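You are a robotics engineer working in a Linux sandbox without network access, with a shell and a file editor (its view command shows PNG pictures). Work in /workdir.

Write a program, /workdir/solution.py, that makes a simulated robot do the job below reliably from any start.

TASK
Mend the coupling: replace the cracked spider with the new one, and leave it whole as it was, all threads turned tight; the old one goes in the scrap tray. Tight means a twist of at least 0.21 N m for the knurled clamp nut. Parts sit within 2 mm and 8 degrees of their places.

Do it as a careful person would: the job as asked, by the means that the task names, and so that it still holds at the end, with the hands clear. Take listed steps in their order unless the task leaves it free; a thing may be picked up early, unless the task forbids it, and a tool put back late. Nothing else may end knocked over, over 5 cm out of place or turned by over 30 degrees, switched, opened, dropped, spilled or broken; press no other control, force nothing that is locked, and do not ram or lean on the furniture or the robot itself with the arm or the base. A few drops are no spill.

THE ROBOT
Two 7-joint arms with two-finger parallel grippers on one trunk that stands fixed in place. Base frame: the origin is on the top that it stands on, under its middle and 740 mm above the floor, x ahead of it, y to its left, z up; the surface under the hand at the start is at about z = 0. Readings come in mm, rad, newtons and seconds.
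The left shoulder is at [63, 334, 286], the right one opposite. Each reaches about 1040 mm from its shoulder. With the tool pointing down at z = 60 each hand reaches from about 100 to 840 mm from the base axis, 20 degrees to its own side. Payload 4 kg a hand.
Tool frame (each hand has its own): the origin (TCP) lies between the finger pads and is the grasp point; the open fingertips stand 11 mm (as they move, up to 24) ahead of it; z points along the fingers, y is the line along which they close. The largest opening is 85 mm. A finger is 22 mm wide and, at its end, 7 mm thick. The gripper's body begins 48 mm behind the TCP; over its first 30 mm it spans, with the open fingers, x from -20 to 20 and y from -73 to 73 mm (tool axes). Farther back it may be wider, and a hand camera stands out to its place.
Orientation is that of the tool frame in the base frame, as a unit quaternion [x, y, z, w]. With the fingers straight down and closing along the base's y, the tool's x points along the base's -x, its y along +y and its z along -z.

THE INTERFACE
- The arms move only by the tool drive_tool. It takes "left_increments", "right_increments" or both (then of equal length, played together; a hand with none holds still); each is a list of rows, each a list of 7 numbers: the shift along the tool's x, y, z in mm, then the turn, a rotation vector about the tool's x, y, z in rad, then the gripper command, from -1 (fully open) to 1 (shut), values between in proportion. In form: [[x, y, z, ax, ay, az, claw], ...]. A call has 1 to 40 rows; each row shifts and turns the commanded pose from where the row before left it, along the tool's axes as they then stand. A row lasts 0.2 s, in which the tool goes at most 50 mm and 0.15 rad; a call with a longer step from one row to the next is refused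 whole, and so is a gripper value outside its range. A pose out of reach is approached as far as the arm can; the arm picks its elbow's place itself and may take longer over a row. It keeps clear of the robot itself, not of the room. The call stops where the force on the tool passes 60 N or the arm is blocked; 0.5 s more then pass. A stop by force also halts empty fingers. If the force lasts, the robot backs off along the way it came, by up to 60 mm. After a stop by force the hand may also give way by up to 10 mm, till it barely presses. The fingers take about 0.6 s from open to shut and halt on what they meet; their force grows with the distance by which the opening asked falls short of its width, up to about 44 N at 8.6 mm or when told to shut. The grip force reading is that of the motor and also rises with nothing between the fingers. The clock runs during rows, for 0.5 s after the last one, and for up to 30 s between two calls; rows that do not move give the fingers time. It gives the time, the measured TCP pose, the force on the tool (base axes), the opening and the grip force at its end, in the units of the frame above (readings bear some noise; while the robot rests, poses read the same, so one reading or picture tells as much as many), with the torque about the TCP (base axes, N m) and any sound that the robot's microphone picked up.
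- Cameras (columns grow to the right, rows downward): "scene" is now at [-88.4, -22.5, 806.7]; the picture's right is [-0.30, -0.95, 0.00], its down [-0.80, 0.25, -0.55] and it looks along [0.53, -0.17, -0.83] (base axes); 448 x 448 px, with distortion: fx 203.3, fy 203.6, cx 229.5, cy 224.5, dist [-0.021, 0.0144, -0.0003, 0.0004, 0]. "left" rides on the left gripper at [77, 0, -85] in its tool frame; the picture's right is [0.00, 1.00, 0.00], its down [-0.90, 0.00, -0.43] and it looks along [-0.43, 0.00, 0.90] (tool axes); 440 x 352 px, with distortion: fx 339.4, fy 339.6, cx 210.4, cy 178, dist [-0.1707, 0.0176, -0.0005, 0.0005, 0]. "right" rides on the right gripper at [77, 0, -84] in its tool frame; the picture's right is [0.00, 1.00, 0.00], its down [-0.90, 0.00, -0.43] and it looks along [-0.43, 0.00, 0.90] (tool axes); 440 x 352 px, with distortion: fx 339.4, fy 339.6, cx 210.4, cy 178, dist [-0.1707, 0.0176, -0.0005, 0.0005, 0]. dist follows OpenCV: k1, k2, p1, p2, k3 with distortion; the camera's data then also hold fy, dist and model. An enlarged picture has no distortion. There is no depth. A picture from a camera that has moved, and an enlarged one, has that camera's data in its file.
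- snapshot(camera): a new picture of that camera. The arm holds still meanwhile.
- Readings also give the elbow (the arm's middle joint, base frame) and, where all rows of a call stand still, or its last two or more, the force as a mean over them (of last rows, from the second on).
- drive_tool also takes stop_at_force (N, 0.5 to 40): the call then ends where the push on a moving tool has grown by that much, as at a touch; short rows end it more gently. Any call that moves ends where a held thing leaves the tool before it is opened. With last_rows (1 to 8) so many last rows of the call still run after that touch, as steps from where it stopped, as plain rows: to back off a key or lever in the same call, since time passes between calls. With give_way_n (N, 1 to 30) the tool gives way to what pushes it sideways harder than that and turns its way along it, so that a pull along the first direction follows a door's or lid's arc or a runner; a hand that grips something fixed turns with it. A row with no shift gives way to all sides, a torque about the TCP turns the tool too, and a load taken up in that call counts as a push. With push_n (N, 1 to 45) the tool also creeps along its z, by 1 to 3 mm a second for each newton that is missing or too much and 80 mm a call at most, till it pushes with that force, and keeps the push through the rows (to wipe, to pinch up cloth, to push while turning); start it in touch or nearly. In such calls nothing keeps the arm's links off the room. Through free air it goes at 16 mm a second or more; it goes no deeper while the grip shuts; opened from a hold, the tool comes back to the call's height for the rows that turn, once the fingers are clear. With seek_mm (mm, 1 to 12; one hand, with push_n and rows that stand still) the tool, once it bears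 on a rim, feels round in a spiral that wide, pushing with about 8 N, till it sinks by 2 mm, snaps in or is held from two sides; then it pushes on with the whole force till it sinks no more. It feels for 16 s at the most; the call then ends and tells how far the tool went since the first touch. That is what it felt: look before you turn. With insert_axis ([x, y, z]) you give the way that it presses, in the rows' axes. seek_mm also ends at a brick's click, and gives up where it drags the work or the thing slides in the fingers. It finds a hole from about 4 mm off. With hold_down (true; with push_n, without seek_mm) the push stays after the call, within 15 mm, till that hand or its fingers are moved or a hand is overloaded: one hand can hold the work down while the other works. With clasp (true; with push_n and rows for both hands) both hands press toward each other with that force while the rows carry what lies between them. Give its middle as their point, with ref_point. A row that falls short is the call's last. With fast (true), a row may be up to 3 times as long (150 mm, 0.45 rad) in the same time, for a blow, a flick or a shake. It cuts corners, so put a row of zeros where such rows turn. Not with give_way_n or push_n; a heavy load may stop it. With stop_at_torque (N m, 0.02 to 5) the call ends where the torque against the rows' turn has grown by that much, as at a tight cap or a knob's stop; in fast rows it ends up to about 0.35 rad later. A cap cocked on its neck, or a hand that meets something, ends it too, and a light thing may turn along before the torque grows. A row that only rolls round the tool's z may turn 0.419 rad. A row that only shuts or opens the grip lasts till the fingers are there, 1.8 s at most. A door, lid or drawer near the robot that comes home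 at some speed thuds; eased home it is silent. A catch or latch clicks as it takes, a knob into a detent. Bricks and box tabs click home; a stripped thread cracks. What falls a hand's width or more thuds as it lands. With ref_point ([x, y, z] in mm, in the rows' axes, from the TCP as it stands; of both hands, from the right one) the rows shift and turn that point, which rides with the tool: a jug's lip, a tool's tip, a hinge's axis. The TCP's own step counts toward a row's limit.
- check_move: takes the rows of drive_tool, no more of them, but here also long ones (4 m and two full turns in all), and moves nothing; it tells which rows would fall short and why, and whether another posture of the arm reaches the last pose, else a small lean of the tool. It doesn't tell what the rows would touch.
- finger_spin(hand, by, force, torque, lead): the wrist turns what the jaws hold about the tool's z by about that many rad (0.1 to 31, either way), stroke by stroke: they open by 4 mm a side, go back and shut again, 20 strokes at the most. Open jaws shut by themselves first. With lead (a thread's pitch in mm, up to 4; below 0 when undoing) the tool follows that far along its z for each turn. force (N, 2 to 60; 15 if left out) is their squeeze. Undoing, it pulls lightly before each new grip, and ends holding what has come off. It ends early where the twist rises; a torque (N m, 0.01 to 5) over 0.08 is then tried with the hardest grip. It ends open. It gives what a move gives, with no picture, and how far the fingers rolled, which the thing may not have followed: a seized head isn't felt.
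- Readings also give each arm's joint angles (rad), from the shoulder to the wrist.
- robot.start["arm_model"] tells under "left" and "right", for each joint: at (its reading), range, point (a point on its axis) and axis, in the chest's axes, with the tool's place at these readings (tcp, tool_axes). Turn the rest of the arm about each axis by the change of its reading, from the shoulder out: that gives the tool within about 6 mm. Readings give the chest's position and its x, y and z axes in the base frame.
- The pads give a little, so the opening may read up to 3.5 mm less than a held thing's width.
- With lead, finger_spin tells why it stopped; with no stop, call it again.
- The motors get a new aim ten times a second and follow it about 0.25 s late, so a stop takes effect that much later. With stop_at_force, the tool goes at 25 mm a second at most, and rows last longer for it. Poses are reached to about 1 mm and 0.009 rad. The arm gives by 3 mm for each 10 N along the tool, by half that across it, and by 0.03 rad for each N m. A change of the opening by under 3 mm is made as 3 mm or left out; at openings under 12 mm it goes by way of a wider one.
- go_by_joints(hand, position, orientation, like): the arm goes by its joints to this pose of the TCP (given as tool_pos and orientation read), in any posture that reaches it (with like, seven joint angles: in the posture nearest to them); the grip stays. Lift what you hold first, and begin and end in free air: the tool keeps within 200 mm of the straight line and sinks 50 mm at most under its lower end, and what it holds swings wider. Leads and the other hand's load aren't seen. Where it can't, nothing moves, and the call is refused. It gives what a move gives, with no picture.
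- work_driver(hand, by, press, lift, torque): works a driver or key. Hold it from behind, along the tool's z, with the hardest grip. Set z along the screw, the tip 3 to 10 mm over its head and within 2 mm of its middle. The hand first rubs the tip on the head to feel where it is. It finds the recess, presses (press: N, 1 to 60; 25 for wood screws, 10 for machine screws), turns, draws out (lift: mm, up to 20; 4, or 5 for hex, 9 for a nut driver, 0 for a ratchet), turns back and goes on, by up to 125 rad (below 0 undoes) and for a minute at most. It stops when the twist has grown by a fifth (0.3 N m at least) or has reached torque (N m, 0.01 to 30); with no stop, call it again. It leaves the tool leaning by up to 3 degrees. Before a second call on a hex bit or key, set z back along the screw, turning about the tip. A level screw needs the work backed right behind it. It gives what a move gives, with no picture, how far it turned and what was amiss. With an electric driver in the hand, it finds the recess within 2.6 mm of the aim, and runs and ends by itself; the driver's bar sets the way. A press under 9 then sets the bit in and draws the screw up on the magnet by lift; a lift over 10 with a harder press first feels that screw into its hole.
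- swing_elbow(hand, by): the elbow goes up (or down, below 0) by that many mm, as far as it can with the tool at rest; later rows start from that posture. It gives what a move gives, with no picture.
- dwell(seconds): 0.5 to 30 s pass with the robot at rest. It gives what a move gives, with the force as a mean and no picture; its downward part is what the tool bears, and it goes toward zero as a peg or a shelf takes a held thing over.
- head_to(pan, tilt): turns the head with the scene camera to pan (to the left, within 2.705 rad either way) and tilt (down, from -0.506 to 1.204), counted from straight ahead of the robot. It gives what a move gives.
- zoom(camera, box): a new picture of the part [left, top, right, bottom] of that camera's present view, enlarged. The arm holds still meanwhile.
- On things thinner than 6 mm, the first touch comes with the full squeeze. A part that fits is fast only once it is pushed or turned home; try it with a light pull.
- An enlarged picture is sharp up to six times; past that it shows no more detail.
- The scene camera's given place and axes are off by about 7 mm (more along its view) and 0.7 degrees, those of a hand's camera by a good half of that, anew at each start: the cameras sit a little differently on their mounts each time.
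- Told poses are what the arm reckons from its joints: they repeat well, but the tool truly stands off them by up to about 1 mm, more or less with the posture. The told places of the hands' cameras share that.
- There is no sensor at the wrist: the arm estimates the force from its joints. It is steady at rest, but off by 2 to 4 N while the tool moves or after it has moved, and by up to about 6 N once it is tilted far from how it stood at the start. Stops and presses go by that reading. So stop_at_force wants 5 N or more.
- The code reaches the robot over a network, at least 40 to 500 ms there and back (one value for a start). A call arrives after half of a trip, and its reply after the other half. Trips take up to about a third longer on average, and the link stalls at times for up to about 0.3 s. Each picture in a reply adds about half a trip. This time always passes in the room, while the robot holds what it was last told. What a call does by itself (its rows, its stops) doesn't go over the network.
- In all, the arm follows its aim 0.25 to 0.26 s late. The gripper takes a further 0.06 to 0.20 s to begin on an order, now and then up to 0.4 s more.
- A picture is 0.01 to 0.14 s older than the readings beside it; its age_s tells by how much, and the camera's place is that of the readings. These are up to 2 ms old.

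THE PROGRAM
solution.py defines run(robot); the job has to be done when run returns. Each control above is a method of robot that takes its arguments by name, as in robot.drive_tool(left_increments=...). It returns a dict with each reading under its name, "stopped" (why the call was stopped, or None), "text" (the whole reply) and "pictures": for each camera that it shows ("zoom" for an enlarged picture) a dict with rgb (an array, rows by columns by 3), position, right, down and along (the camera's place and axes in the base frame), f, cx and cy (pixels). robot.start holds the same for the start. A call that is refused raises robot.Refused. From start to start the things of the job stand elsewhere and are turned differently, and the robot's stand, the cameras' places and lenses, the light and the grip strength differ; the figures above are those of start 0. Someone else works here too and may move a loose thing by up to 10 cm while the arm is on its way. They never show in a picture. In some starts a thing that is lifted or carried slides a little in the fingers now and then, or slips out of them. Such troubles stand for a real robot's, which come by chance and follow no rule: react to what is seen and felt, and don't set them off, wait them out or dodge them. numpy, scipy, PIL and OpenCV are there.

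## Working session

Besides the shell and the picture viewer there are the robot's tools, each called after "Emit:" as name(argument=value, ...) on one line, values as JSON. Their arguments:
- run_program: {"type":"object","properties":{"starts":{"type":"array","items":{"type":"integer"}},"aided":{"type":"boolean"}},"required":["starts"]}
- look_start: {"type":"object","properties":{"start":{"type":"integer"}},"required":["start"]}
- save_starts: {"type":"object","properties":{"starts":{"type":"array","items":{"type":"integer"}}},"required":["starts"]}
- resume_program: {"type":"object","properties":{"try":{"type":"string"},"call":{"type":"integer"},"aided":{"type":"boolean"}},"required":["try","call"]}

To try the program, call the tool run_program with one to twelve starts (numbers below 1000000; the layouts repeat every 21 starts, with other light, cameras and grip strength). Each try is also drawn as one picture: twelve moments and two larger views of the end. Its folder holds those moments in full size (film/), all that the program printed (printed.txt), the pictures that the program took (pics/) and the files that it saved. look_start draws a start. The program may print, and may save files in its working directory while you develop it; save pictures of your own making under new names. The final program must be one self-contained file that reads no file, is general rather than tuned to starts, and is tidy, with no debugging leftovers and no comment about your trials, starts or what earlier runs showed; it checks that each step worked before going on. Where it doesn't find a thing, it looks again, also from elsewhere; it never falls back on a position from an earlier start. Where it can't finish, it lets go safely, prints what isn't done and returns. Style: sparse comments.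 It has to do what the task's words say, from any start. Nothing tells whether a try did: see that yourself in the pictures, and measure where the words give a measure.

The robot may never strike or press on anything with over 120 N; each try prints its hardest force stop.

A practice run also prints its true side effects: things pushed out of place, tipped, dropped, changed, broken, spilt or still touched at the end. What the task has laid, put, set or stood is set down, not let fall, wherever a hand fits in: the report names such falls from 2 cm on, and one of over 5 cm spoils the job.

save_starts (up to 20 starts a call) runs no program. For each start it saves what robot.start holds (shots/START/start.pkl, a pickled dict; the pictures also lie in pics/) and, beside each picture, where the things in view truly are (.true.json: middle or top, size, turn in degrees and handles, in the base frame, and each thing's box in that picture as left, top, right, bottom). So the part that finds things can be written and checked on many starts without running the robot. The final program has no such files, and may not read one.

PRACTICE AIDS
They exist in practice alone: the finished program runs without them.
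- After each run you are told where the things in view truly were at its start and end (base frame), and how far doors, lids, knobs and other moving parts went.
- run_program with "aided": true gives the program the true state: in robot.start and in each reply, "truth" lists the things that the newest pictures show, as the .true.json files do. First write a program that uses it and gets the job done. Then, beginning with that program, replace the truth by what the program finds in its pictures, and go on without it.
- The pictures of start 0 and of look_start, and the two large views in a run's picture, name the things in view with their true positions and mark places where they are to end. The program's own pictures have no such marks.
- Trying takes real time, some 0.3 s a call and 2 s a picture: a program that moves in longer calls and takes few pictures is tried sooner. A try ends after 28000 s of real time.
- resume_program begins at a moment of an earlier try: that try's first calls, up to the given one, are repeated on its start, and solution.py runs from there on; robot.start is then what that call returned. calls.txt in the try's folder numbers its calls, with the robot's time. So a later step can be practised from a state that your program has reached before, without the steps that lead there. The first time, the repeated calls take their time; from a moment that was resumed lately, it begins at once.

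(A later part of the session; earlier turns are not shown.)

```bash
cd /workdir && cat src/a_head.py src/b_shapes.py src/c_vision.py
```

```text
"""Replace the cracked spider of a jaw coupling. Lengths in mm, angles in rad."""
from contextlib import suppress
from itertools import product

import cv2
import numpy as np
from scipy.optimize import least_squares
from scipy.spatial.transform import Rotation

PI = np.pi
UP = np.array([0.0, 0.0, 1.0])
FLIP = np.diag([-1.0, 1.0, -1.0])


class Trouble(Exception):
    """A step did not work."""


class Dropped(Trouble):
    def __init__(self, part, place):
        super().__init__(f"the {part.name} slipped out of the fingers")
        self.part, self.place = part, place


class Stuck(Trouble):
    def __init__(self, arm):
        super().__init__(f"the {arm.side} arm did not get where it should")
        self.arm = arm


def wrap(angle, period=2 * PI):
    return (angle + period / 2) % period - period / 2


def unit(angle):
    return np.array([np.cos(angle), np.sin(angle)])


def apart(a, b):
    return float(np.hypot(a[0] - b[0], a[1] - b[1]))


def rot(vector):
    return Rotation.from_rotvec(vector).as_matrix()


def rotvec(matrix):
    return Rotation.from_matrix(matrix).as_rotvec()


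class Pose:
    def __init__(self, p, R):
        self.p, self.R = np.array(p, float), np.array(R, float)

    @staticmethod
    def flat(xy, z, yaw=0.0):
        return Pose([xy[0], xy[1], z], rot(UP * yaw))

    def __mul__(self, other):
        return Pose(self.p + self.R @ other.p, self.R @ other.R)

    def inverse(self):
        return Pose(-self.R.T @ self.p, self.R.T)

    def map(self, points):
        return points @ self.R.T + self.p

    def nudged(self, change):
        return Pose(self.p + change[:3], rot(change[3:]) @ self.R)

    def raised(self, height):
        return Pose(self.p + UP * height, self.R)

    def at_least(self, height):
        return self.raised(max(0.0, height - self.p[2]))

    def turned(self, angle):
        return Pose(self.p, rot(UP * angle) @ self.R)

    def change_to(self, other):
        return np.r_[other.p - self.p, rotvec(other.R @ self.R.T)]

    @property
    def yaw(self):
        return np.arctan2(self.R[1, 0] - self.R[0, 1], self.R[0, 0] + self.R[1, 1])

    @property
    def tilt(self):
        return np.arccos(np.clip(self.R[2, 2], -1, 1))


def close_to(pose, other, shift, angle):
    change = pose.change_to(other)
    return np.linalg.norm(change[:3]) < shift and np.linalg.norm(change[3:]) < angle

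# ---------------------------------------------------------------- the parts


def hsv(rgb):
    planes = cv2.cvtColor(np.float32(rgb).reshape(1, -1, 3) / 255, cv2.COLOR_RGB2HSV)
    return planes.reshape(-1, 3).T.reshape(3, *rgb.shape[:-1])


def is_red(rgb):
    hue, sat, val = hsv(rgb)
    return ((hue < 14) | (hue > 345)) & (sat > 0.3) & (val > 0.15)


def is_brown(rgb):
    hue, sat, val = hsv(rgb)
    return (hue > 14) & (hue < 39) & (sat > 0.33) & (val > 0.1)


def is_brass(rgb):
    hue, sat, val = hsv(rgb)
    return (hue > 32) & (hue < 68) & (sat > 0.5) & (val > 0.2) | (val > 0.85)


def is_yellow(rgb):
    hue, sat, val = hsv(rgb)
    return (hue > 34) & (hue < 62) & (sat > 0.6) & (val > 0.25)


def is_green(rgb):
    hue, sat, val = hsv(rgb)
    return (hue > 95) & (hue < 175) & (sat > 0.2) & (val > 0.12)


def is_blue(rgb):
    hue, sat, _ = hsv(rgb)
    return (hue > 195) & (hue < 235) & (sat > 0.4)


def is_wood(rgb):
    hue, sat, _ = hsv(rgb)
    return (hue > 15) & (hue < 42) & (sat > 0.2) & (sat < 0.68)


def is_steel(rgb):
    _, sat, val = hsv(rgb)
    return (sat < 0.3) & (val > 0.3)


def ring(radius, z, count, middle=0.0, arc=2 * PI):
    a = middle + arc * ((np.arange(count) + 0.5) / count - 0.5)
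    return np.c_[radius * np.cos(a), radius * np.sin(a), np.full(count, z), -np.sin(a), np.cos(a), np.zeros(count)]


def line(a, b, count):
    a, b = np.array(a, float), np.array(b, float)
    share = (np.arange(count)[:, None] + 0.7) / (count + 0.4)
    return np.c_[a + (b - a) * share, np.tile((b - a) / np.linalg.norm(b - a), (count, 1))]


def repeated(edges, count):
    edges = np.vstack(edges)
    turns = [rot(UP * 2 * PI * k / count) for k in range(count)]
    return np.vstack([np.c_[edges[:, :3] @ t.T, edges[:, 3:] @ t.T] for t in turns])


def folded(points, count):
    """Radius, and x and |y| within one of count like sectors."""
    r = np.hypot(points[..., 0], points[..., 1])
    a = wrap(np.arctan2(points[..., 1], points[..., 0]), 2 * PI / count)
    return r, r * np.cos(a), np.abs(r * np.sin(a))


class Shape:
    """Edges of a thing in its own frame (origin under its middle), the solid that can hide them, and points of its colour."""

    def __init__(self, name, edges, solid, core, colour, height, sure=0.5, period=0.0):
        edges = np.vstack(edges)
        self.points, self.tangents, self.core = edges[:, :3], edges[:, 3:], np.vstack(core)[:, :3]
        self.name, self.solid, self.colour = name, solid, colour
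        self.height, self.sure, self.period = height, sure, period
        self.radius = np.hypot(*self.points[:, :2].T).max()

    def middle(self, pose):
        return pose.map(UP * self.height / 2)

    def foot(self, pose):
        return pose.map(self.points)[:, 2].min()

    def resting(self, R, xy, ground):
        pose = Pose(np.zeros(3), R)
        return Pose(np.r_[xy[:2] - self.middle(pose)[:2], ground - self.foot(pose)], R)


class Part(Shape):
    """A shape that is handled. Its bands are where it is gripped from its top and from its foot, each as width,
    height of the middle and least height of the fingertips; side is its tilt when it rests on its side."""

    def __init__(self, *shape, bands, seat, side=PI / 2, **traits):
        super().__init__(*shape, **traits)
        self.bands, self.seat, self.side = bands, seat, side
        self.width = bands[0][0]

    def lies_alike(self, pose, other):
        return np.linalg.norm(self.middle(pose) - self.middle(other)) < 5 and pose.R[:, 2] @ other.R[:, 2] > 0.97


def nut_solid(points):
    r, z = np.hypot(points[..., 0], points[..., 1]), points[..., 2]
    return (z < 16.9) & ((r < 15.5) & (z > 5.1) | (r < 10.3) & (z > 0.4))


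def hub_solid(points):
    r, x, y = folded(points, 3)
    z = points[..., 2]
    jaws = (z > 0.1) & (z < 14) & (r < 26.5) & (x > 15.7) & (y < 2 + (x - 15.5) * 0.39)
    return jaws | (z > 13.7) & ((z < 22.1) & (r < 26.6) | (z < 34.4) & (r < 20.7))


def spider_solid(points):
    r, x, y = folded(points, 6)
    body = (r < 12.8) | (x < 27.8) & (y < 4.5 + (x - 12) * 0.14)
    return body & (r > 8.1) & (np.abs(points[..., 2] - 8) < 7.9)


def spider_outline(z):
    return repeated([line([28, -5, z], [28, 5, z], 4), line([12.4, 4.6, z], [26.8, 6.6, z], 5),
                     line([12.4, -4.6, z], [26.8, -6.6, z], 5)], 6)


def lower_solid(points):
    r, x, y = folded(points, 3)
    z = points[..., 2]
    jaws = (z < JAW_TOP - 0.1) & (r < 26.8) & (x > 15.7) & (y < 2 + (x - 15.5) * 0.39)
    return (z > 46) & (jaws | (z < 53.4) & (r < 26.8) | (z < 90) & (r < 6.3) | (z < 102) & (r < 4))


def coupling_solid(points):
    return (np.hypot(points[..., 0], points[..., 1]) < 28) & (points[..., 2] > 44) & (points[..., 2] < 100)


def finger_reach(width):
    """How far the fingertips stand ahead of the TCP at an opening."""
    return np.sqrt(57.5 ** 2 - (width / 2 - 5.5) ** 2) - 33.3


def finger_solid(width):
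    def solid(points):
        up, out = points[..., 2] + finger_reach(width), np.abs(points[..., 1]) - width / 2
        wide = np.abs(points[..., 0]) < 12 + 8 * (up > 32)
        return (up > -1) & (out > -0.8) & (out < 9 + 0.8 * np.maximum(up - 12, 0)) & wide
    return solid


def spider(name, colour):
    edges = [spider_outline(16), ring(8, 16, 24), spider_outline(0), ring(8, 0, 24)]
    core = [ring(10.5, 13, 12), ring(17, 13, 6, PI / 6), ring(24, 13, 6, PI / 6)]
    return Part(name, edges, spider_solid, core, colour, 16.0, period=PI / 3, bands=[(56.0, 8.0, 3.0)], seat=54.0)


def jaw_ends(z):
    flanks = [line([15.5, side * 2.1, z], [25.7, side * 6.2, z], 7) for side in (-1, 1)]
    return repeated(flanks + [line([15.5, -2.1, z], [15.5, 2.1, z], 3), ring(26.6, z, 7, 0, 0.42)], 3)


def rectangle(x, y, z, corner):
    return repeated([line([x, corner - y, z], [x, y - corner, z], 26), line([corner - x, y, z], [x - corner, y, z], 34)], 2)


PITCH, PLATE_TOP, JAW_TOP, STUD_TOP = 1.25, 17.2, 67.0, 103.0
NUT_FREE = 99.5
SCREW_AT = PI / 2
SPIDER_AT = PI / 6

NUT = Part("nut", [ring(15.7, 17, 60), ring(4.3, 17, 30), ring(15.7, 4.9, 60), ring(10.4, 0.1, 48), ring(4.4, 0.3, 30)],
           nut_solid, [ring(8, 13, 12), ring(12, 13, 20)], is_brass, 17.0, bands=[(31.2, 11.0, 3.2)], seat=92.0)
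HUB = Part("hub", [ring(20.8, 34.5, 60), ring(6.4, 34.8, 36), ring(26.7, 22.2, 60), ring(26.7, 13.6, 60),
                   ring(6.3, 13.6, 36), jaw_ends(0), repeated([line([26.3, y, 0], [26.3, y, 13], 7) for y in (-6.1, 6.1)], 3)],
           hub_solid, [ring(11, 30, 12), ring(17, 30, 20)], is_steel, 35.0,
           sure=0.35, period=2 * PI / 3, bands=[(42.0, 29.0, 24.5), (54.0, 17.9, 0.0)], seat=57.0, side=1.99)
NEW = spider("new spider", is_red)
OLD = spider("cracked spider", is_brown)
LOWER = Shape("lower hub", [jaw_ends(JAW_TOP), ring(26.9, 53.4, 60), ring(3, STUD_TOP, 24)], lower_solid,
              [repeated([line([18, 0, JAW_TOP], [25, 0, JAW_TOP], 3)], 3)], is_steel, JAW_TOP, sure=0.3, period=2 * PI / 3)
PLATE = Shape("stand", [rectangle(75, 55, PLATE_TOP, 3)], coupling_solid, [rectangle(65, 45, PLATE_TOP, 0)[::4]],
              is_green, PLATE_TOP, sure=0.3, period=PI)
TRAY = Shape("scrap tray", [rectangle(70, 55, 24, 9)], lambda points: points[..., 2] < 0, [rectangle(64, 49, 24, 4)[::4]],
             is_yellow, 24.0, sure=0.35, period=PI)

# ---------------------------------------------------------------- seeing

NO_FIX = Pose(np.zeros(3), np.eye(3))
RAY_STEPS = np.r_[np.geomspace(1.2, 25, 16), np.arange(31, 160, 7)]


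class View:
    """A picture with its camera; fix corrects the camera's told place, and blockers are (pose, solid) in the way."""

    def __init__(self, picture, fix=NO_FIX, blockers=()):
        self.blockers = list(blockers)
        self.rgb = np.asarray(picture["rgb"], np.float32)
        self.told = Pose(picture["position"], np.array([picture[k] for k in ("right", "down", "along")]).T)
        self.camera = self.told * fix
        self.f = np.array([picture["f"], picture.get("fy") or picture["f"]])
        self.middle = np.array([picture["cx"], picture["cy"]])
        self.dist = picture.get("dist")
        self.size = np.array(self.rgb.shape[1::-1])
        self.tone = cv2.GaussianBlur(np.log(self.rgb + 25), (0, 0), 0.8)

    def project(self, points, camera=None):
        camera = camera or self.camera
        local = (points - camera.p) @ camera.R
        xy = local[..., :2] / np.maximum(local[..., 2:], 1.0)
        if self.dist is not None:
            r2 = np.minimum((xy ** 2).sum(-1, keepdims=True), 2.0)
            xy = xy * (1 + self.dist[0] * r2 + self.dist[1] * r2 ** 2)
        return xy * self.f + self.middle

    def holds(self, pixels, border=2):
        return ((pixels > border) & (pixels < self.size - 1 - border)).all(-1)

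    def scale(self, point):
        """Pixels for each mm at a point."""
        return self.f[0] / np.linalg.norm(point - self.camera.p)

    def sample(self, image, pixels):
        pixels = np.asarray(pixels, np.float32)
        return cv2.remap(image, pixels[..., 0], pixels[..., 1], cv2.INTER_LINEAR, borderMode=cv2.BORDER_REPLICATE)

    def keep_only(self, colour):
        """Leaves no edges but the outline of what has that colour."""
        self.tone = cv2.GaussianBlur(np.float32(np.dstack([colour(self.rgb)] * 3)), (0, 0), 0.8)

    def colours(self, points):
        return self.sample(self.rgb, self.project(points)[None])[0]

    def sees(self, shape, pose, alone=False):
        """Which edge points of a shape nothing hides."""
        points = pose.map(shape.points)
        rays = self.camera.p - points
        rays /= np.linalg.norm(rays, axis=1, keepdims=True)
        on_way = points[:, None] + rays[:, None] * RAY_STEPS[:, None]
        hidden = np.zeros(len(points), bool)
        for place, solid in [(pose, shape.solid)] + ([] if alone else self.blockers):
            hidden |= solid(place.inverse().map(on_way)).any(1)
        return ~hidden


def trace_edges(view, shape, pose, reach):
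    """Looks across each visible edge of the shape, within reach mm, for the edge in the picture."""
    seen = view.sees(shape, pose)
    points = pose.map(shape.points[seen])
    pixels = view.project(points)
    along = view.project(points + 0.2 * shape.tangents[seen] @ pose.R.T) - pixels
    along /= np.linalg.norm(along, axis=1, keepdims=True) + 1e-9
    inside = view.holds(pixels)
    if inside.sum() < 12:
        return None
    index, pixels, along = np.flatnonzero(seen)[inside], pixels[inside], along[inside]
    across = along @ [[0, 1], [-1, 0]]
    scale = view.scale(pose.p)
    span = max(reach * scale, 2.0)
    steps = np.arange(-np.ceil(span) - 1, np.ceil(span) + 1.1, 0.5)
    line = pixels[:, None] + across[:, None] * steps[:, None]
    profile = sum(view.sample(view.tone, line + along[:, None] * s * 0.4 * scale) for s in (-1, 0, 1)) / 3
    slope = np.linalg.norm(profile[:, 4:] - profile[:, :-4], axis=2)
    steps = steps[2:-2]
    peak = (slope >= np.roll(slope, 1, 1)) & (slope >= np.roll(slope, -1, 1))
    peak[:, [0, -1]] = False
    merit = peak * np.sqrt(slope) * np.exp(-0.7 * (steps / span) ** 2)
    rows, best = np.arange(len(index)), np.clip(merit.argmax(1), 1, len(steps) - 2)
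    before, at, after = (slope[rows, best + k] for k in (-1, 0, 1))
    shift = steps[best] + 0.25 * np.clip((before - after) / np.minimum(before - 2 * at + after, -1e-6), -1, 1)
    weight = np.clip((at - 0.025) / 0.09, 0, 1) * peak[rows, best]
    return index, pixels + across * shift[:, None], across / scale, weight


def edge_errors(view, shape, pose, trace, camera=None):
    index, found, across, _ = trace
    return ((view.project(pose.map(shape.points[index]), camera) - found) * across).sum(1)


def support(view, shape, pose, within=0.45):
    """The share of the shape's edges that the picture shows where they should be."""
    trace = trace_edges(view, shape, pose, 1.2)
    if trace is None:
        return 0.0
    within = max(within, 0.8 / view.scale(pose.p))
    close = np.abs(edge_errors(view, shape, pose, trace)) < within
    return float((close * trace[3]).sum() / max(len(close), 0.22 * len(shape.points)))


def robust_step(errors, size, weight, softness, prior):
    """A few reweighted Gauss-Newton steps on errors(x), from x = 0."""
    x = np.zeros(size)
    base = errors(x)
    slopes = np.stack([(errors(step) - base) / 1e-4 for step in np.eye(size) * 1e-4], 1)
    for _ in range(6):
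        w = weight / (1 + ((base + slopes @ x) / softness) ** 2) ** 1.5
        x = -np.linalg.solve(slopes.T @ (slopes * w[:, None]) + np.diag(prior), slopes.T @ (w * base))
    return x


DAMPING = np.array([0.01, 0.01, 0.01, 5.0, 5.0, 5.0])
< truncated 2 characters >VEL, UPRIGHT, FREE = [0, 1, 5], [0, 1, 2, 5], [0, 1, 2, 3, 4, 5]


def fit(views, shape, pose, free=LEVEL, reaches=(2.5, 1.5, 0.9, 0.6)):
    """Moves the pose till the shape's edges lie on those of the pictures. Gives the pose and its support."""
    axes = np.eye(6)[[k for k in free if k != 5 or shape.period]]
    for reach in reaches:
        traces = [(v, t) for v in views if (t := trace_edges(v, shape, pose, reach)) is not None]
        if not traces:
            return pose, 0.0

        def errors(x):
            return np.concatenate([edge_errors(v, shape, pose.nudged(x @ axes), t) for v, t in traces])

        weight = np.concatenate([t[3] for _, t in traces])
        pose = pose.nudged(robust_step(errors, len(axes), weight, reach / 2.5, axes @ DAMPING) @ axes)
    return pose, float(np.mean([support(v, shape, pose) for v in views]))


def fit_camera(views, shape, seen, z):
    """Finds the camera's mounting error from views of a level shape at height z, which seemed to be at these poses."""
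    rims = [pose.map(shape.points) for pose in seen]
    pixels = [view.project(rim) for view, rim in zip(views, rims)]
    units = np.array([1, 1, 1, 0.002, 0.002, 0.002])

    def errors(x):
        fix, pose = NO_FIX.nudged(x[:6] * units), Pose.flat(x[6:8], z, x[8])
        off = [(v.project(pose.map(shape.points), v.told * fix) - px) / v.scale(pose.p) for v, px in zip(views, pixels)]
        return np.r_[np.ravel([o.mean(0) for o in off]), 0.02 * x[:6], x[8] - seen[0].yaw]

    x = least_squares(errors, np.r_[np.zeros(6), seen[0].p[:2], seen[0].yaw]).x
    fix, pose = NO_FIX.nudged(x[:6] * units), Pose.flat(x[6:8], z, x[8])
    for reach in (2.0, 1.2, 0.8, 0.6):
        for view in views:
            view.camera = view.told * fix
        traces = [(v, t) for v in views if (t := trace_edges(v, shape, pose, reach)) is not None]

        def errors(x):
            moved = pose.nudged(np.r_[x[6:8], 0, 0, 0, x[8]])
            return np.concatenate([edge_errors(v, shape, moved, t, v.told * fix.nudged(x[:6])) for v, t in traces])

        prior = np.r_[[0.02] * 3, [3e4] * 3, 0.01, 0.01, 5.0 if shape.period else 1e9]
        x = robust_step(errors, 9, np.concatenate([t[3] for _, t in traces]), reach / 2.5, prior)
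        fix, pose = fix.nudged(x[:6]), pose.nudged(np.r_[x[6:8], 0, 0, 0, x[8]])
    for view in views:
        view.camera = view.told * fix
    return fix, pose, min(support(v, shape, pose) for v in views)


class Plan:
    """The picture laid out on a level plane, round a middle; rows run along y and columns along x."""

    def __init__(self, view, middle, z, half, cell):
        self.cell, self.z = cell, z
        self.corner = np.array(middle[:2], float) - half
        count = np.broadcast_to(np.round(2 * np.array(half) / cell).astype(int) + 1, 2)
        self.xy = self.corner + cell * np.stack(np.meshgrid(np.arange(count[0]), np.arange(count[1])), -1)
        pixels = view.project(np.dstack([self.xy, np.full(self.xy.shape[:2], float(z))]))
        blur = 0.4 * cell * view.scale(np.r_[middle[:2], z])
        self.rgb = view.sample(cv2.GaussianBlur(view.rgb, (0, 0), max(blur, 0.4)), pixels)
        self.shown = view.holds(pixels, 1)


def edge_maps(plan, slack):
    """How sharp an edge each cell, or one within slack cells, shows across each of eight ways."""
    tone = cv2.GaussianBlur(np.log(plan.rgb + 25), (0, 0), 0.9)
    gx, gy = (cv2.Sobel(tone, cv2.CV_32F, *d) / 4 for d in ((1, 0), (0, 1)))
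    slopes = [np.linalg.norm(gx * np.cos(a) + gy * np.sin(a), axis=2) for a in np.arange(8) * PI / 8]
    sharp = [(slopes[k] - 0.8 * slopes[(k + 4) % 8]).clip(0, 0.2) / 0.2 for k in range(8)]
    return [cv2.dilate(np.float32(image), np.ones((2 * slack + 1,) * 2)) for image in sharp]


def match(view, shape, starts, half, count=3, slack=0):
    """Shifts each pose by up to half mm along x and y, and gives those that best explain the picture."""
    level = starts[0].map(shape.points[view.sees(shape, starts[0], alone=True)])[:, 2].mean()
    middle, eye = np.r_[shape.middle(starts[0])[:2], level], view.camera.p
    cell = max(0.7, (half + shape.radius) / 140)
    steps, margin = int(half / cell), int(1.6 * shape.radius / cell)
    plan = Plan(view, middle, level, (steps + margin) * cell, cell)
    maps = np.float32(edge_maps(plan, slack) + [shape.colour(plan.rgb)]) * plan.shown
    windows = np.lib.stride_tricks.sliding_window_view(maps, (2 * steps + 1,) * 2, (1, 2))

    def cells(points):
        rays = points - eye
        return (eye + rays * (level - eye[2]) / rays[:, 2:] - middle)[:, :2] / cell + margin

    def shares(layers, points):
        columns, rows = np.clip(np.round(cells(points)).astype(int), 0, 2 * margin).T
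        return windows[layers, rows, columns].mean(0)

    found = []
    for start in starts:
        points = start.map(shape.points)
        seen = view.sees(shape, start, alone=True) & (np.abs(points[:, 2] - level) * half < 2000)
        along = cells(points[seen] + shape.tangents[seen] @ start.R.T) - cells(points[seen])
        ways = np.round(np.arctan2(along[:, 0], -along[:, 1]) / (PI / 8)).astype(int) % 8
        score = shares(ways, points[seen]) * (0.2 + shares(8, start.map(shape.core)))
        for _ in range(3):
            row, column = np.unravel_index(score.argmax(), score.shape)
            found.append((score.max(), Pose(start.p + cell * np.array([column - steps, row - steps, 0]), start.R)))
            cv2.circle(score, (int(column), int(row)), int(0.25 * shape.radius / cell), 0, -1)
    poses = []
    for score, pose in sorted(found, key=lambda item: -item[0]):
        new = all(apart(pose.p, other.p) > 0.25 * shape.radius or pose.R[:, 2] @ other.R[:, 2] < 0.98 for other in poses)
        if score > 0.1 and new and len(poses) < count:
            poses.append(pose)
    return poses


def rated(view, shape, pose, free=LEVEL, reaches=(2.5, 1.5, 0.9, 0.6)):
    """The fitted pose, and how sure it is by edges and colour (0 to 1)."""
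    pose, score = fit([view], shape, pose, free, reaches)
    return pose, score * min(1.0, 0.2 + shape.colour(view.colours(pose.map(shape.core))).mean())


def surest(results):
    return max(results, key=lambda result: result[1], default=(None, 0.0))


def level_matches(view, shape, xy, z, half, either_way=False):
    level = [Pose.flat(xy, z, yaw) for yaw in np.arange(0, shape.period or 0.01, PI / 36)]
    poses = match(view, shape, level, half)
    if either_way and shape in (NUT, HUB):
        poses += match(view, shape, [shape.resting(pose.R @ FLIP, xy, z) for pose in level], half)
    return poses


def sightings(view, shape, xy, heights):
    """The poses at which a wide view seems to show such a thing, the surest first."""
    if shape is TRAY:
        view.keep_only(shape.colour)
    results = [rated(view, shape, pose) for z in heights for pose in level_matches(view, shape, xy, z, 135, True)]
    poses = []
    for pose, score in sorted(results, key=lambda result: -result[1]):
        new = all(apart(pose.p, other.p) > shape.radius for other in poses)
        if new and score > shape.sure * (0.5 if isinstance(shape, Part) else 1):
            poses.append(pose)
    return poses[:3]


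def screw_bearing(view, hub):
    """The bearing of the hub's set screw if the picture shows it, else None."""
    bearings = np.arctan2(*(view.camera.p - hub.p)[1::-1]) + np.radians(np.arange(-70, 70.1, 0.5))
    wall = [view.colours(hub.p + np.c_[21.1 * unit(bearings).T, np.full(len(bearings), z)]).mean(1) for z in range(24, 32)]
    bands = np.log(cv2.blur(np.float32(wall), (1, 3)) + 10)
    dips = cv2.morphologyEx(bands, cv2.MORPH_CLOSE, np.ones((1, 45))) - bands
    dip = dips[cv2.blur(dips, (17, 1)).max(1).argmax()]
    at = np.convolve(dip, np.ones(20), "same").argmax()
    if not 24 <= at < len(bearings) - 24 or dip[at - 8:at + 9].mean() < 0.22:
        return None
    near = slice(at - 22, at + 23)
    dark = np.clip(dip[near] / dip[at - 8:at + 9].mean() - 0.25, 0, 0.5)
    return float(np.average(bearings[near], weights=dark))


def turned_like(view, shape, pose, guess):
    """Of the poses that look alike, the one that the set screw tells, or else the one nearest to the guess."""
    bearing = screw_bearing(view, pose) if shape is HUB and pose.tilt < 0.1 else None
    if bearing is not None:
        return pose.turned(bearing - SCREW_AT - pose.yaw)
    turn = (pose.inverse() * guess).yaw
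    return pose * Pose.flat((0, 0), 0, shape.period * np.round(turn / shape.period) if shape.period else turn)


def refine(view, shape, guess):
    """The pose of a level shape on the stand, and how sure it is. The nut may be anywhere on its thread."""
    pose, score = rated(view, shape, guess)
    if score < shape.sure + 0.2:
        heights = guess.p[2] + np.arange(0, 9 if shape is NUT else 1, 2)
        starts = [start for z in heights for start in level_matches(view, shape, guess.p, z, 14)]
        pose, score = surest([(pose, score)] + [rated(view, shape, start) for start in starts])
    return turned_like(view, shape, pose, guess), score


def measure(view, part, guess):
    """The pose of a loose part near the guess, whichever way up it lies, and how sure it is."""
    def best_of(starts):
        starts = [fit([view], part, start, LEVEL, (2.5, 1.5))[0] for start in starts]
        return surest(rated(view, part, start, FREE, (3, 2, 1.4, 0.9, 0.6)) for start in starts)

    xy, ground = part.middle(guess), max(0.0, part.foot(guess))
    over = Pose(UP * 2 * part.bands[-1][1], FLIP)
    best = best_of([guess] + level_matches(view, part, xy, ground, 20, True))
    for spread in (PI, 0.5, 0.3) if best[1] < part.sure + 0.35 else ():
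        turns = Rotation.random(900, random_state=0).as_rotvec()[:int(290 * spread)] * spread / PI
        starts = [part.resting(rot(turn) @ best[0].R, xy, ground) for turn in turns]
        best = surest([best, best_of(match(view, part, starts, 20, count=int(5 + 3 * spread), slack=1))])
        spins = [Pose.flat((0, 0), 0, turn) for turn in np.unique(np.arange(6) * part.period / 6)]
        best = surest([best, best_of(pose * spin for pose in (best[0], best[0] * over) for spin in spins)])
        if best[1] > part.sure + 0.35:
            break
    pose, score = best
    if part in (OLD, NEW) and pose.tilt > PI / 2:
        pose = pose * over
    sunk, ray = max(0.0, -part.foot(pose)), view.camera.p - part.middle(pose)
    return turned_like(view, part, Pose(pose.p + ray * sunk / ray[2], pose.R), guess), score * (sunk < 10)


def blobs(plan, mask, least, most):
    """Patches of a mask with an area between least and most (mm2), as (outline in mm, area, cells)."""
    count, labels = cv2.connectedComponents(np.uint8(mask & plan.shown))
    found = []
    for label in range(1, count):
        cells = labels == label
        area = cells.sum() * plan.cell ** 2
        if least < area < most:
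            found.append((np.float32(plan.xy[cells]), area, cells))
    return sorted(found, key=lambda blob: -blob[1])


def table_colour(rgb):
    pixels = rgb.reshape(-1, 3)
    _, sat, val = hsv(pixels)
    grey = pixels[(sat < 0.3) & (val > 0.17) & (val < 0.75)]
    return np.median(grey, 0) if len(grey) > 50 else np.full(3, 110.0)


def unlike_table(rgb, table):
    """How far the hue is from the table's, and how much brighter (both as logarithms)."""
    ratio = np.log((rgb + 12) / (table + 12))
    return np.ptp(ratio, axis=-1), ratio.mean(-1)


def footing(view, part, pose, tips):
    """The share of the fingertips' places beside a part where the colour tells of something that stands higher."""
    pixels, middle, rgb = view.project(tips), part.middle(pose), view.colours(tips)
    tint, bright = unlike_table(rgb, table_colour(view.rgb))
    own = np.linalg.norm(pixels - view.project(middle), axis=1) < 1.15 * part.radius * view.scale(middle)
    heights = np.select([own | (tint < 0.2) & (bright < 0.35), is_green(rgb) | is_blue(rgb), is_wood(rgb)], [0, 18, 13], 30)
    return float(np.mean((heights > tips[:, 2]) & view.holds(pixels)))


class Overview:
    """The work top as the head camera shows it."""

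    MIDDLE, HALF = np.array([320.0, -90.0]), np.array([300.0, 510.0])
    AREAS = {PLATE: (5000, 24000), TRAY: (5000, 26000), HUB: (700, 4500), NUT: (150, 1800),
             NEW: (150, 4200), OLD: (150, 4200)}

    def __init__(self, view):
        self.plan = plan = Plan(view, self.MIDDLE, 10.0, self.HALF, 3.0)
        x, y = plan.xy[..., 0], plan.xy[..., 1]
        tint, bright = unlike_table(plan.rgb, table_colour(plan.rgb[plan.shown & (x < 440) & (np.abs(y) < 290)]))
        self.paper = (bright > 0.38) & (tint < 0.3) & plan.shown
        sheet = cv2.morphologyEx(np.uint8(self.paper & (x > 380) & (np.abs(y) < 300)), cv2.MORPH_OPEN, np.ones((4, 4)))
        self.back = float(np.percentile(x[sheet > 0], 2)) if sheet.sum() > 200 else 520.0
        grey = np.float32(bright)
        rough = cv2.morphologyEx(grey, cv2.MORPH_GRADIENT, np.ones((3, 3))) > 0.2
        free = (tint < 0.14) & (np.abs(bright) < 0.45) & ~rough & plan.shown & (x < self.back)
        free = cv2.morphologyEx(np.uint8(free), cv2.MORPH_CLOSE, np.ones((2, 2)))
        self.room = cv2.distanceTransform(np.pad(free, 1), cv2.DIST_L2, 5)[1:-1, 1:-1] * plan.cell
        self.posts = self.places(is_blue(plan.rgb), 6000, 30000)

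    def places(self, mask, least, most):
        """Middles of such patches, but not of those that are printed on paper."""
        found = []
        for outline, _, cells in blobs(self.plan, mask, least, most):
            rim = (cv2.dilate(np.uint8(cells), np.ones((9, 9))) > 0) & ~cells
            middle = np.array(cv2.minAreaRect(outline)[0])
            if middle[0] < self.back + 10 and (self.paper[rim].mean() < 0.3 or middle[0] < self.back - 40):
                found.append(middle)
        return found

    def guesses(self, shape):
        mask = self.paper if shape is HUB else shape.colour(self.plan.rgb)
        if shape is OLD:
            mask &= hsv(self.plan.rgb)[1] > 0.5
        return self.places(mask, *self.AREAS[shape])

    def changes(self, part, earlier):
        """Middles of patches of the part's colour and size that an earlier overview does not have."""
        changed = np.abs(np.log((self.plan.rgb + 25) / (earlier.plan.rgb + 25))).max(-1) > 0.2
        mask = cv2.morphologyEx(np.uint8(changed & part.colour(self.plan.rgb)), cv2.MORPH_CLOSE, np.ones((3, 3)))
        mask = cv2.morphologyEx(mask, cv2.MORPH_OPEN, np.ones((3, 3)))
        area = PI * part.radius ** 2
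        middles = [outline.mean(0) for outline, _, _ in blobs(self.plan, mask > 0, 0.2 * area, 2.4 * area)]
        return [middle for middle in middles if middle[0] < self.back + 20]

    def room_at(self, points):
        cells = np.round((points[..., :2] - self.plan.corner) / self.plan.cell).astype(int)
        cells = np.clip(cells, 0, np.array(self.room.shape[::-1]) - 1)
        return self.room[cells[..., 1], cells[..., 0]]
```

```bash
cd /workdir && cat src/d_motion.py src/e_bench.py
```

```text
# ---------------------------------------------------------------- moving

OPEN, TRAVEL, WRIST = 85.0, 165.0, 310.0
ROLLS = (0.6, 5.65)
REST_JOINTS = [-0.49, 0.14, 0.0, 1.63, 0.0, 1.37, 0.0]


def shares(length, step, angle=0.0):
    """How far along a move each row ends; the first and the last row go half as far."""
    count = int(max(1, np.ceil(length / step), np.ceil(angle / 0.13)))
    return np.r_[np.arange(count) + 0.5, count] / count


def straight(start, end, step=35.0):
    change = start.change_to(end)
    return [start.nudged(u * change) for u in shares(np.linalg.norm(change[:3]), step, np.linalg.norm(change[3:]))]


class Rig:
    """The robot and its newest readings."""

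    def __init__(self, robot):
        self.robot, self.readings = robot, dict(robot.start)

    def call(self, name, **arguments):
        try:
            reply = getattr(self.robot, name)(**arguments)
        except self.robot.Refused as refusal:
            raise Trouble(f"{name} was refused: {refusal}") from refusal
        self.readings.update(reply)
        return reply


class Arm:
    """Its poses are those of the tool, flipped so that z points up the fingers and the camera lies toward -x."""

    def __init__(self, rig, side):
        self.rig, self.side = rig, side
        start = rig.readings
        self.shoulder = np.add(start["arm_model"][side]["point"][1], start["chest position"])
        self.rest = self.shoulder[:2] + (320, np.sign(self.shoulder[1]) * 170)
        self.lens = View(start["pictures"][side])
        self.mount = self.pose.inverse() * self.lens.told
        self.aim, self.opening = self.pose, OPEN
        self.fix, self.held, self.grip, self.span = NO_FIX, None, None, 0.0

    def read(self, name):
        return np.array(self.rig.readings[f"{self.side}_{name}"], float)

    @property
    def pose(self):
        return Pose(self.read("tool_pos"), Rotation.from_quat(self.read("orientation")).as_matrix() @ FLIP)

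    @property
    def width(self):
        return float(self.read("width"))

    @property
    def twisted(self):
        return abs(self.read("joint angles")[2]) > 1.9

    def bearing(self, point):
        return np.arctan2(point[1] - self.shoulder[1], point[0] - self.shoulder[0])

    def roll(self, pose):
        """The hand's yaw against the arm's bearing; at pi the camera is on the far side."""
        return (pose.yaw - self.bearing(pose.p)) % (2 * PI)

    def over(self, point, z, roll):
        return Pose.flat(point, z, self.bearing(point) + roll)

    def reaches(self, pose, spare=0.0):
        wrist = pose.p + WRIST * pose.R[:, 2]
        far = np.linalg.norm(wrist - self.shoulder)
        rolls = self.roll(pose), (pose.yaw - self.bearing(wrist)) % (2 * PI)
        return 265 < far < 700 and all(ROLLS[0] + spare <= roll <= ROLLS[1] - spare for roll in rolls)

    def rows(self, path):
        steps = [before.inverse() * pose for before, pose in zip([self.aim] + path, path)]
        rows = [np.r_[FLIP @ step.p, FLIP @ rotvec(step.R), 1 - 2 * self.opening / OPEN] for step in steps]
        return {f"{self.side}_increments": np.round(rows, 6).tolist()}

    def can_go(self, path):
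        return "short" not in self.rig.call("check_move", **self.rows(path[::-3][::-1]))["text"]

    def drive(self, path, **options):
        """Runs through the poses, one to a row. Gives why it was stopped, if it was."""
        stopped = None
        while path and not stopped:
            reply = self.rig.call("drive_tool", **self.rows(path[:40]), **options)
            stopped, self.aim, path = reply["stopped"], path[:40][-1], path[40:]
        if stopped or not close_to(self.aim, self.pose, 5, 0.06):
            self.aim = self.pose
        if self.held and self.width < self.span - (3 if "left the tool" in (stopped or "") else 12):
            part, self.held = self.held, None
            raise Dropped(part, self.pose.p)
        return stopped

    def move(self, path):
        """A move through free air. A small miss is made good."""
        for _ in range(2):
            goal = (path or [self.aim])[-1]
            if self.drive(path) or not close_to(goal, self.pose, 20, 0.1):
                break
            if close_to(goal, self.pose, 5, 0.06):
                self.aim = self.aim.nudged(0.5 * self.aim.change_to(self.pose))
                return
            path = straight(self.aim, goal)
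        raise Stuck(self)

    def untwist(self):
        """Goes to its resting place in the usual posture, if the way is free."""
        self.drive(straight(self.aim, self.aim.at_least(240)))
        goal = self.over(self.rest, 330, PI)
        with suppress(Trouble):
            self.rig.call("go_by_joints", hand=self.side, position=goal.p.tolist(), like=REST_JOINTS,
                          orientation=Rotation.from_matrix(goal.R @ FLIP).as_quat().tolist())
        self.aim = self.pose

    def line(self, goal, step=35.0):
        self.move(straight(self.aim, goal, step))

    def polar(self, pose):
        bearing, roll = self.bearing(pose.p), self.roll(pose)
        lean = rotvec(rot(-UP * bearing) @ pose.R @ rot(-UP * roll))
        return np.r_[apart(pose.p, self.shoulder), bearing, pose.p[2], roll, lean]

    def route(self, goal):
        """Up, round the shoulder above everything on the work top, and down."""
        def pose_at(radius, bearing, z, roll, *lean):
            xy = self.shoulder[:2] + radius * unit(bearing)
            return Pose([*xy, z], rot(UP * bearing) @ rot(lean) @ rot(UP * roll))

        up, over = self.aim.at_least(TRAVEL), goal.at_least(TRAVEL)
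        start, end = self.polar(up), self.polar(over)
        change = end - start
        length = np.linalg.norm(change[:3] * (1, max(start[0], end[0]), 1))
        angle = np.hypot(change[1] + change[3], np.linalg.norm(change[4:]) + abs(change[1]) * max(up.tilt, over.tilt))
        across = [pose_at(*(start + u * change)) for u in shares(length, 35.0, angle)]
        return straight(self.aim, up) + across + straight(over, goal)

    def travel(self, goal):
        self.move(self.route(goal))

    def feel(self, goal, step=2.0, force=7.0):
        """A straight move that ends at a touch. Tells whether there was one."""
        return bool(self.drive(straight(self.aim, goal, step), stop_at_force=force))

    def rolling(self, angle, step=0.3):
        """The path of a roll about the fingers' own axis, anticlockwise from above."""
        count = int(np.ceil(abs(angle) / step))
        return [self.aim * Pose.flat((0, 0), 0, angle * (k + 1) / count) for k in range(count)]

    def jaws(self, opening):
        self.held = None
        opening = min(opening, OPEN)
        if opening != self.opening:
            self.opening = opening
            self.drive([self.aim])

    def take(self, part, grip, span):
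        """Shuts the fingers, and tells whether they hold something that wide."""
        self.jaws(0.0)
        if abs(self.width - span) < 3.5:
            self.held, self.grip, self.span = part, grip, span
        return bool(self.held)

    def photo(self, point, half=None):
        """A picture, enlarged to half mm each way from a point if that is given."""
        blockers = [(self.pose, finger_solid(self.width))]
        if self.held:
            blockers.append((self.pose * self.grip, self.held.solid))
        if half is None:
            return View(self.rig.call("snapshot", camera=self.side)["pictures"][self.side], self.fix, blockers)
        camera = self.pose * self.mount * self.fix
        size = self.lens.size
        reach = np.minimum(size / size[1] * self.lens.f[0] * half / np.linalg.norm(point - camera.p), size / 2)
        middle = np.clip(self.lens.project(point, camera), reach, size - reach)
        box = [int(v) for v in np.r_[middle - reach, middle + reach]]
        return View(self.rig.call("zoom", camera=self.side, box=box)["pictures"]["zoom"], self.fix, blockers)


# ---------------------------------------------------------------- keeping track of things

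BODY = [((0, 0), 70), ((60, 330), 50), ((60, -330), 50)]
SURE = 0.6


def hand_balls(opening):
    """Balls (x, y, z, radius) that stand for the hand; the first four are the corners of the fingertips."""
    half, tip = opening / 2, 4 - finger_reach(opening)
    pairs = [(8, half + 4, tip, 4), (-8, half + 4, tip, 4), (0, half + 14, 22, 12), (0, half + 16, 62, 20)]
    body = [(-77, 0, 95, 30), (0, 0, 100, 48), (0, 0, 150, 48), (0, 0, 200, 50), (0, 0, 255, 50), (0, 0, WRIST, 55)]
    return np.array([(x, side * y, z, r) for x, y, z, r in pairs for side in (-1, 1)] + body)


class Bench:
    """Knows where things are, and finds them again."""

    def __init__(self, robot):
        self.rig = Rig(robot)
        self.arms = [Arm(self.rig, "right"), Arm(self.rig, "left")]
        self.stack = [OLD, HUB, NUT]
        self.stand, self.hub_turn = None, PI / 3
        self.known, self.hints, self.lookalikes = {}, {}, {}
        self.top, self.head_error = None, np.zeros(3)

    def overview(self, picture=None):
        view = View(picture or self.rig.call("snapshot", camera="scene")["pictures"]["scene"])
        view.camera = Pose(view.told.p + self.head_error, view.told.R)
        return Overview(view)

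    def seat(self, shape):
        if shape is LOWER:
            return self.stand
        return self.stand * Pose.flat((0, 0), shape.seat, self.hub_turn if shape is HUB else SPIDER_AT)

    def on_mandrel(self, pose):
        return apart(pose.p, self.stand.p) < 10 and pose.p[2] > 45

    def clearance(self, hand, opening, at_stand=False, but=None):
        """How far the hand stays from the tall things on the work top."""
        balls = hand_balls(opening)
        points = hand.map(balls[:, :3])
        things = [(xy, radius, 400) for xy, radius in BODY] + [(xy, 45, 82) for xy in self.top.posts]
        things += [(shape.middle(pose), shape.radius, pose.map(shape.points)[:, 2].max())
                   for shape, pose in self.known.items() if shape not in (but, TRAY, *self.stack)]
        if (points[:, 2] - balls[:, 3])[6:].min() < 18:
            return -1.0
        if not at_stand:
            things.append((self.stand.p, 28, 110))
        gaps = [np.maximum(np.hypot(*(points[:, :2] - xy[:2]).T) - radius, points[:, 2] - top)
                for xy, radius, top in things]
        gaps.append(0.9 * (self.top.back + 0.5 * points[:, 2] - points[:, 0]))
        return float((np.min(gaps, 0) - balls[:, 3]).min())

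    def strain(self, arm, hand, opening, **scope):
        """What speaks against a pose of the hand."""
        if not (arm.reaches(hand, 0.15) and arm.reaches(hand.at_least(TRAVEL))):
            return np.inf
        gap = self.clearance(hand, opening, **scope)
        rolling = abs(arm.roll(hand) - arm.roll(arm.aim))
        return np.inf if gap < 0 else 2 * max(0, 25 - gap) + 30 * hand.tilt + 1.5 * rolling

    def arm_for(self, point, z):
        def ease(arm):
            hand = arm.over(point, z, PI)
            return arm.reaches(hand.raised(-8)) and arm.reaches(hand.raised(TRAVEL - z)), arm.side == "right"
        return max(self.arms, key=ease)

    @property
    def fitter(self):
        return self.arm_for(self.stand.p, OLD.seat + 22)

    def park(self, but=None):
        for arm in self.arms:
            if arm is not but and (apart(arm.aim.p, arm.rest) > 120 or arm.aim.p[2] < 280):
                arm.travel(arm.over(arm.rest, 330, np.clip(arm.roll(arm.aim), *ROLLS)))

    def choose(self, options, hover):
        """The cheapest option (cost, arm, pose of the hand, ...) that the arm can come down to from hover mm up."""
        refused = []
        for cost, arm, hand, *more in sorted(options, key=lambda option: option[0]):
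            if cost == np.inf or len(refused) == 16:
                break
            if not any(arm is other and close_to(hand, pose, 60, 0.3) for other, pose in refused):
                self.park(but=arm)
                if arm.can_go(arm.route(hand.raised(hover)) + [hand.raised(hover)] * 2 + [hand]):
                    return arm, hand, *more
                refused.append((arm, hand))
        return None

    def use(self, arm):
        self.park(but=arm)
        if arm.fix is NO_FIX:
            self.calibrate(arm)

    def face(self, arm, point, z, back=0.0, roll=None):
        """Brings the hand over a point, leaning it if the point is close to the arm's base."""
        options = []
        for turn in np.r_[arm.roll(arm.aim), np.arange(0.8, 5.6, 0.39)]:
            for lean in (0.0, 0.15, 0.3, 0.45, 0.6):
                hand = arm.over(point, z, turn) * Pose.flat((back, 0), 0)
                hand = hand.nudged(np.r_[0, 0, 0, lean * unit(arm.bearing(point) + PI / 2), 0])
                cost = 60 * lean + (0 if roll is None else 40 * abs(turn - roll))
                options.append((cost + self.strain(arm, hand, arm.opening, at_stand=True), arm, hand))
        choice = self.choose(options, 0.0)
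        if choice:
            arm.travel(choice[1])
        return bool(choice)

    def calibrate(self, arm):
        """Finds how the hand's camera really sits, from views of the coupling's top from all sides."""
        shape = self.stack[-1] if self.stack else LOWER
        for first in (0.85, 1.25, 0.65):
            guess, views, seen = self.seat(shape), [], []
            low = next((z for z in (150, 180, 210) if arm.reaches(arm.over(guess.p, z, PI))), 240)
            for z, roll in [(low, first + 1.45 * k) for k in range(4)] + [(low + 80, first + 3.6)]:
                arm.travel(arm.over(guess.p, z, roll))
                view = arm.photo(guess.p + UP * shape.height, 40)
                starts = level_matches(view, shape, guess.p, guess.p[2], 22)
                pose, score = surest(rated(view, shape, start, UPRIGHT) for start in starts)
                if score > shape.sure:
                    views.append(view)
                    seen.append(pose)
            if len(views) >= 4:
                fix, pose, score = fit_camera(views, shape, seen, guess.p[2])
                if score > shape.sure:
                    arm.fix, self.stand = fix, Pose.flat(pose.p, 0, self.stand.yaw)
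                    return views
            self.find_stand(arm)
        raise Trouble("the coupling cannot be seen well")

    def guesses(self, shape):
        """Where to look for a thing: where it was last, where the head camera shows it, and then everywhere."""
        last = self.hints.get(shape, Overview.MIDDLE)
        if shape in self.hints:
            yield last
        self.park()
        places = [xy for xy in self.overview().guesses(shape) if not self.is_lookalike(shape, xy)]
        yield from sorted(places, key=lambda xy: apart(xy, last))[:4]
        grid = [np.array([x, last[1] + y]) for x in (170, 400) for y in (-400, -200, 0, 200, 400)]
        yield from sorted(grid, key=lambda xy: apart(xy, last))

    def is_lookalike(self, shape, xy):
        return any(apart(xy, other) < 25 for other in self.lookalikes.get(shape, []))

    def search(self, shape, heights, arm=None):
        """Yields the poses at which a wide view from a hand shows such a thing."""
        tried = []
        for guess in self.guesses(shape):
            looker = arm or self.arm_for(guess, 260)
            self.park(but=looker)
            if shape is not PLATE:
                self.use(looker)
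            if not looker.held:
                looker.jaws(OPEN)
            if self.face(looker, guess, 260, back=0 if looker.held else -30):
                for pose in sightings(looker.photo(guess), shape, guess, heights):
                    if not self.is_lookalike(shape, pose.p) and not any(close_to(pose, old, 8, 9) for old in tried):
                        tried.append(pose)
                        yield pose
        raise Trouble(f"the {shape.name} is not to be seen")

    def find_stand(self, arm):
        self.hints[PLATE] = self.stand.p
        plate = next(self.search(PLATE, [0], arm))
        self.stand = Pose.flat(plate.p, 0, self.stand.yaw + wrap(plate.yaw - self.stand.yaw, PI))

    def find_tray(self, arm):
        tray = next(self.search(TRAY, [0], arm))
        self.known[TRAY], self.hints[TRAY] = tray, tray.p
        return tray

    def leads(self, part):
        """Yields poses at which a loose part may lie: first where the work top has changed."""
        last = self.hints.get(part, Overview.MIDDLE)
        self.park()
        for xy in sorted(self.overview().changes(part, self.top), key=lambda xy: apart(xy, last))[:4]:
            yield Pose.flat(xy, 0)
        yield from self.search(part, [0, 14] + [part.seat + 5] * (apart(last, self.stand.p) < 90))

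    def find(self, part):
        """Follows each lead till a close view is beyond doubt, or two agree on how the part lies. Gives that view."""
        for pose in self.leads(part):
            arm, seen = self.arm_for(pose.p, 150), []
            self.use(arm)
            arm.jaws(OPEN)
            for looks, roll in enumerate((2.0, 4.3, 3.1, 0.9)):
                middle = part.middle(pose)
                if looks > 1 and not seen or not self.face(arm, middle, max(150, middle[2] + 80), roll=roll):
                    break
                view, found, score = self.locate(arm, part, pose)
                if score > 0.9 or score > SURE and any(part.lies_alike(found, other) for other in seen):
                    self.known[part], self.hints[part] = found, found.p
                    return view
                if score > SURE:
                    pose = found
                    seen.append(found)

    def locate(self, arm, part, guess):
        """A close view, the pose of a loose part in it, and how sure that is. The part has to lie on something."""
        view = arm.photo(part.middle(guess), 50)
        pose, score = measure(view, part, guess)
        borne = part.foot(pose) < 30 or apart(pose.p, self.stand.p) < 40
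        whole = view.holds(view.project(pose.map(part.points))).mean() > 0.8
        return view, pose, score * (borne and whole)

    def sight(self, arm, part):
        """Measures a loose part where it should be, or else forgets that place."""
        view, pose, score = self.locate(arm, part, self.known.pop(part))
        if score > SURE:
            self.known[part], self.hints[part] = pose, pose.p
        return view

    def sight_stand(self, arm):
        """Measures the stand and its top part. If they are no longer there, it finds them and tells so."""
        top = self.stack[-1] if self.stack else LOWER
        view = arm.photo(self.stand.p + UP * (self.seat(top).p[2] + top.height), 42)
        pose, score = refine(view, top, self.seat(top))
        if score < top.sure or apart(pose.p, self.stand.p) > 5:
            self.find_stand(arm)
            return False
        if top in (OLD, NEW):
            view.blockers.append((pose, top.solid))
            lower, score = rated(view, LOWER, self.stand)
            self.stand = lower if score > LOWER.sure else self.stand
        else:
            self.stand = Pose.flat(pose.p, 0, pose.yaw if top is LOWER else self.stand.yaw)
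        if top is not LOWER:
            self.known[top] = pose
        return True

    def visit_stand(self, arm, roll=None):
        for k in range(4):
            self.face(arm, self.stand.p, 150, roll=roll if k < 2 else 1.5 * k)
            if self.sight_stand(arm):
                return
        raise Trouble("the coupling does not look as it should")

    def sight_grip(self, arm):
        """Measures how the part sits in the fingers."""
        part, guess = arm.held, arm.pose * arm.grip
        view = arm.photo(part.middle(guess), part.radius + 9)
        view.blockers.pop()
        pose, score = measure(view, part, guess)
        if score > part.sure:
            arm.grip = arm.pose.inverse() * pose

    def survey(self):
        """Finds the coupling, and notes how it is put together."""
        for arm in self.arms:
            arm.untwist()
        self.park()
        picture = self.rig.call("snapshot", camera="scene")["pictures"]["scene"]
        self.top = self.overview(picture)
        rough = (self.top.guesses(PLATE) + [Overview.MIDDLE])[0]
        self.stand = Pose.flat(rough, 0)
        self.find_stand(self.arm_for(rough, 150))
        arm = self.fitter
        self.park(but=arm)
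        views = self.calibrate(arm)
        if apart(rough, self.stand.p) < 35:
            self.head_error[:2] += self.stand.p[:2] - rough
            self.top = self.overview(picture)
        self.hints.update({shape: xy for shape in (TRAY, NEW) for xy in self.top.guesses(shape)[:1]})
        self.lookalikes = {part: [xy for xy in self.top.guesses(part) if apart(xy, self.stand.p) > 110]
                           for part in (NUT, HUB)}
        plate, score = rated(arm.photo(self.stand.p), PLATE, self.stand)
        self.note_hub(views, plate.yaw if score > PLATE.sure else self.stand.yaw)
        if TRAY in self.hints:
            self.use(self.arm_for(self.hints[TRAY], 26))

    def note_hub(self, views, plate_yaw):
        """The hub's turn on the stand, by its jaws and its set screw. The stand's x points to a lower jaw."""
        for view in views:
            view.blockers.append((self.seat(NUT), NUT.solid))
        hub, _ = surest(fit(views, HUB, Pose.flat(self.stand.p, HUB.seat, plate_yaw + turn), [0, 1]) for turn in (0, PI / 3))
        screws = [bearing - SCREW_AT for view in views if (bearing := screw_bearing(view, hub)) is not None]
        screws = [yaw for yaw in screws if abs(wrap(yaw - plate_yaw, PI / 3)) < 0.15]
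        sixths = round(wrap((screws + [hub.yaw])[0] - plate_yaw) / (PI / 3))
        flip = 0 if sixths % 2 else PI
        self.stand, self.hub_turn = Pose.flat(self.stand.p, 0, plate_yaw + flip), sixths * PI / 3 - flip
```

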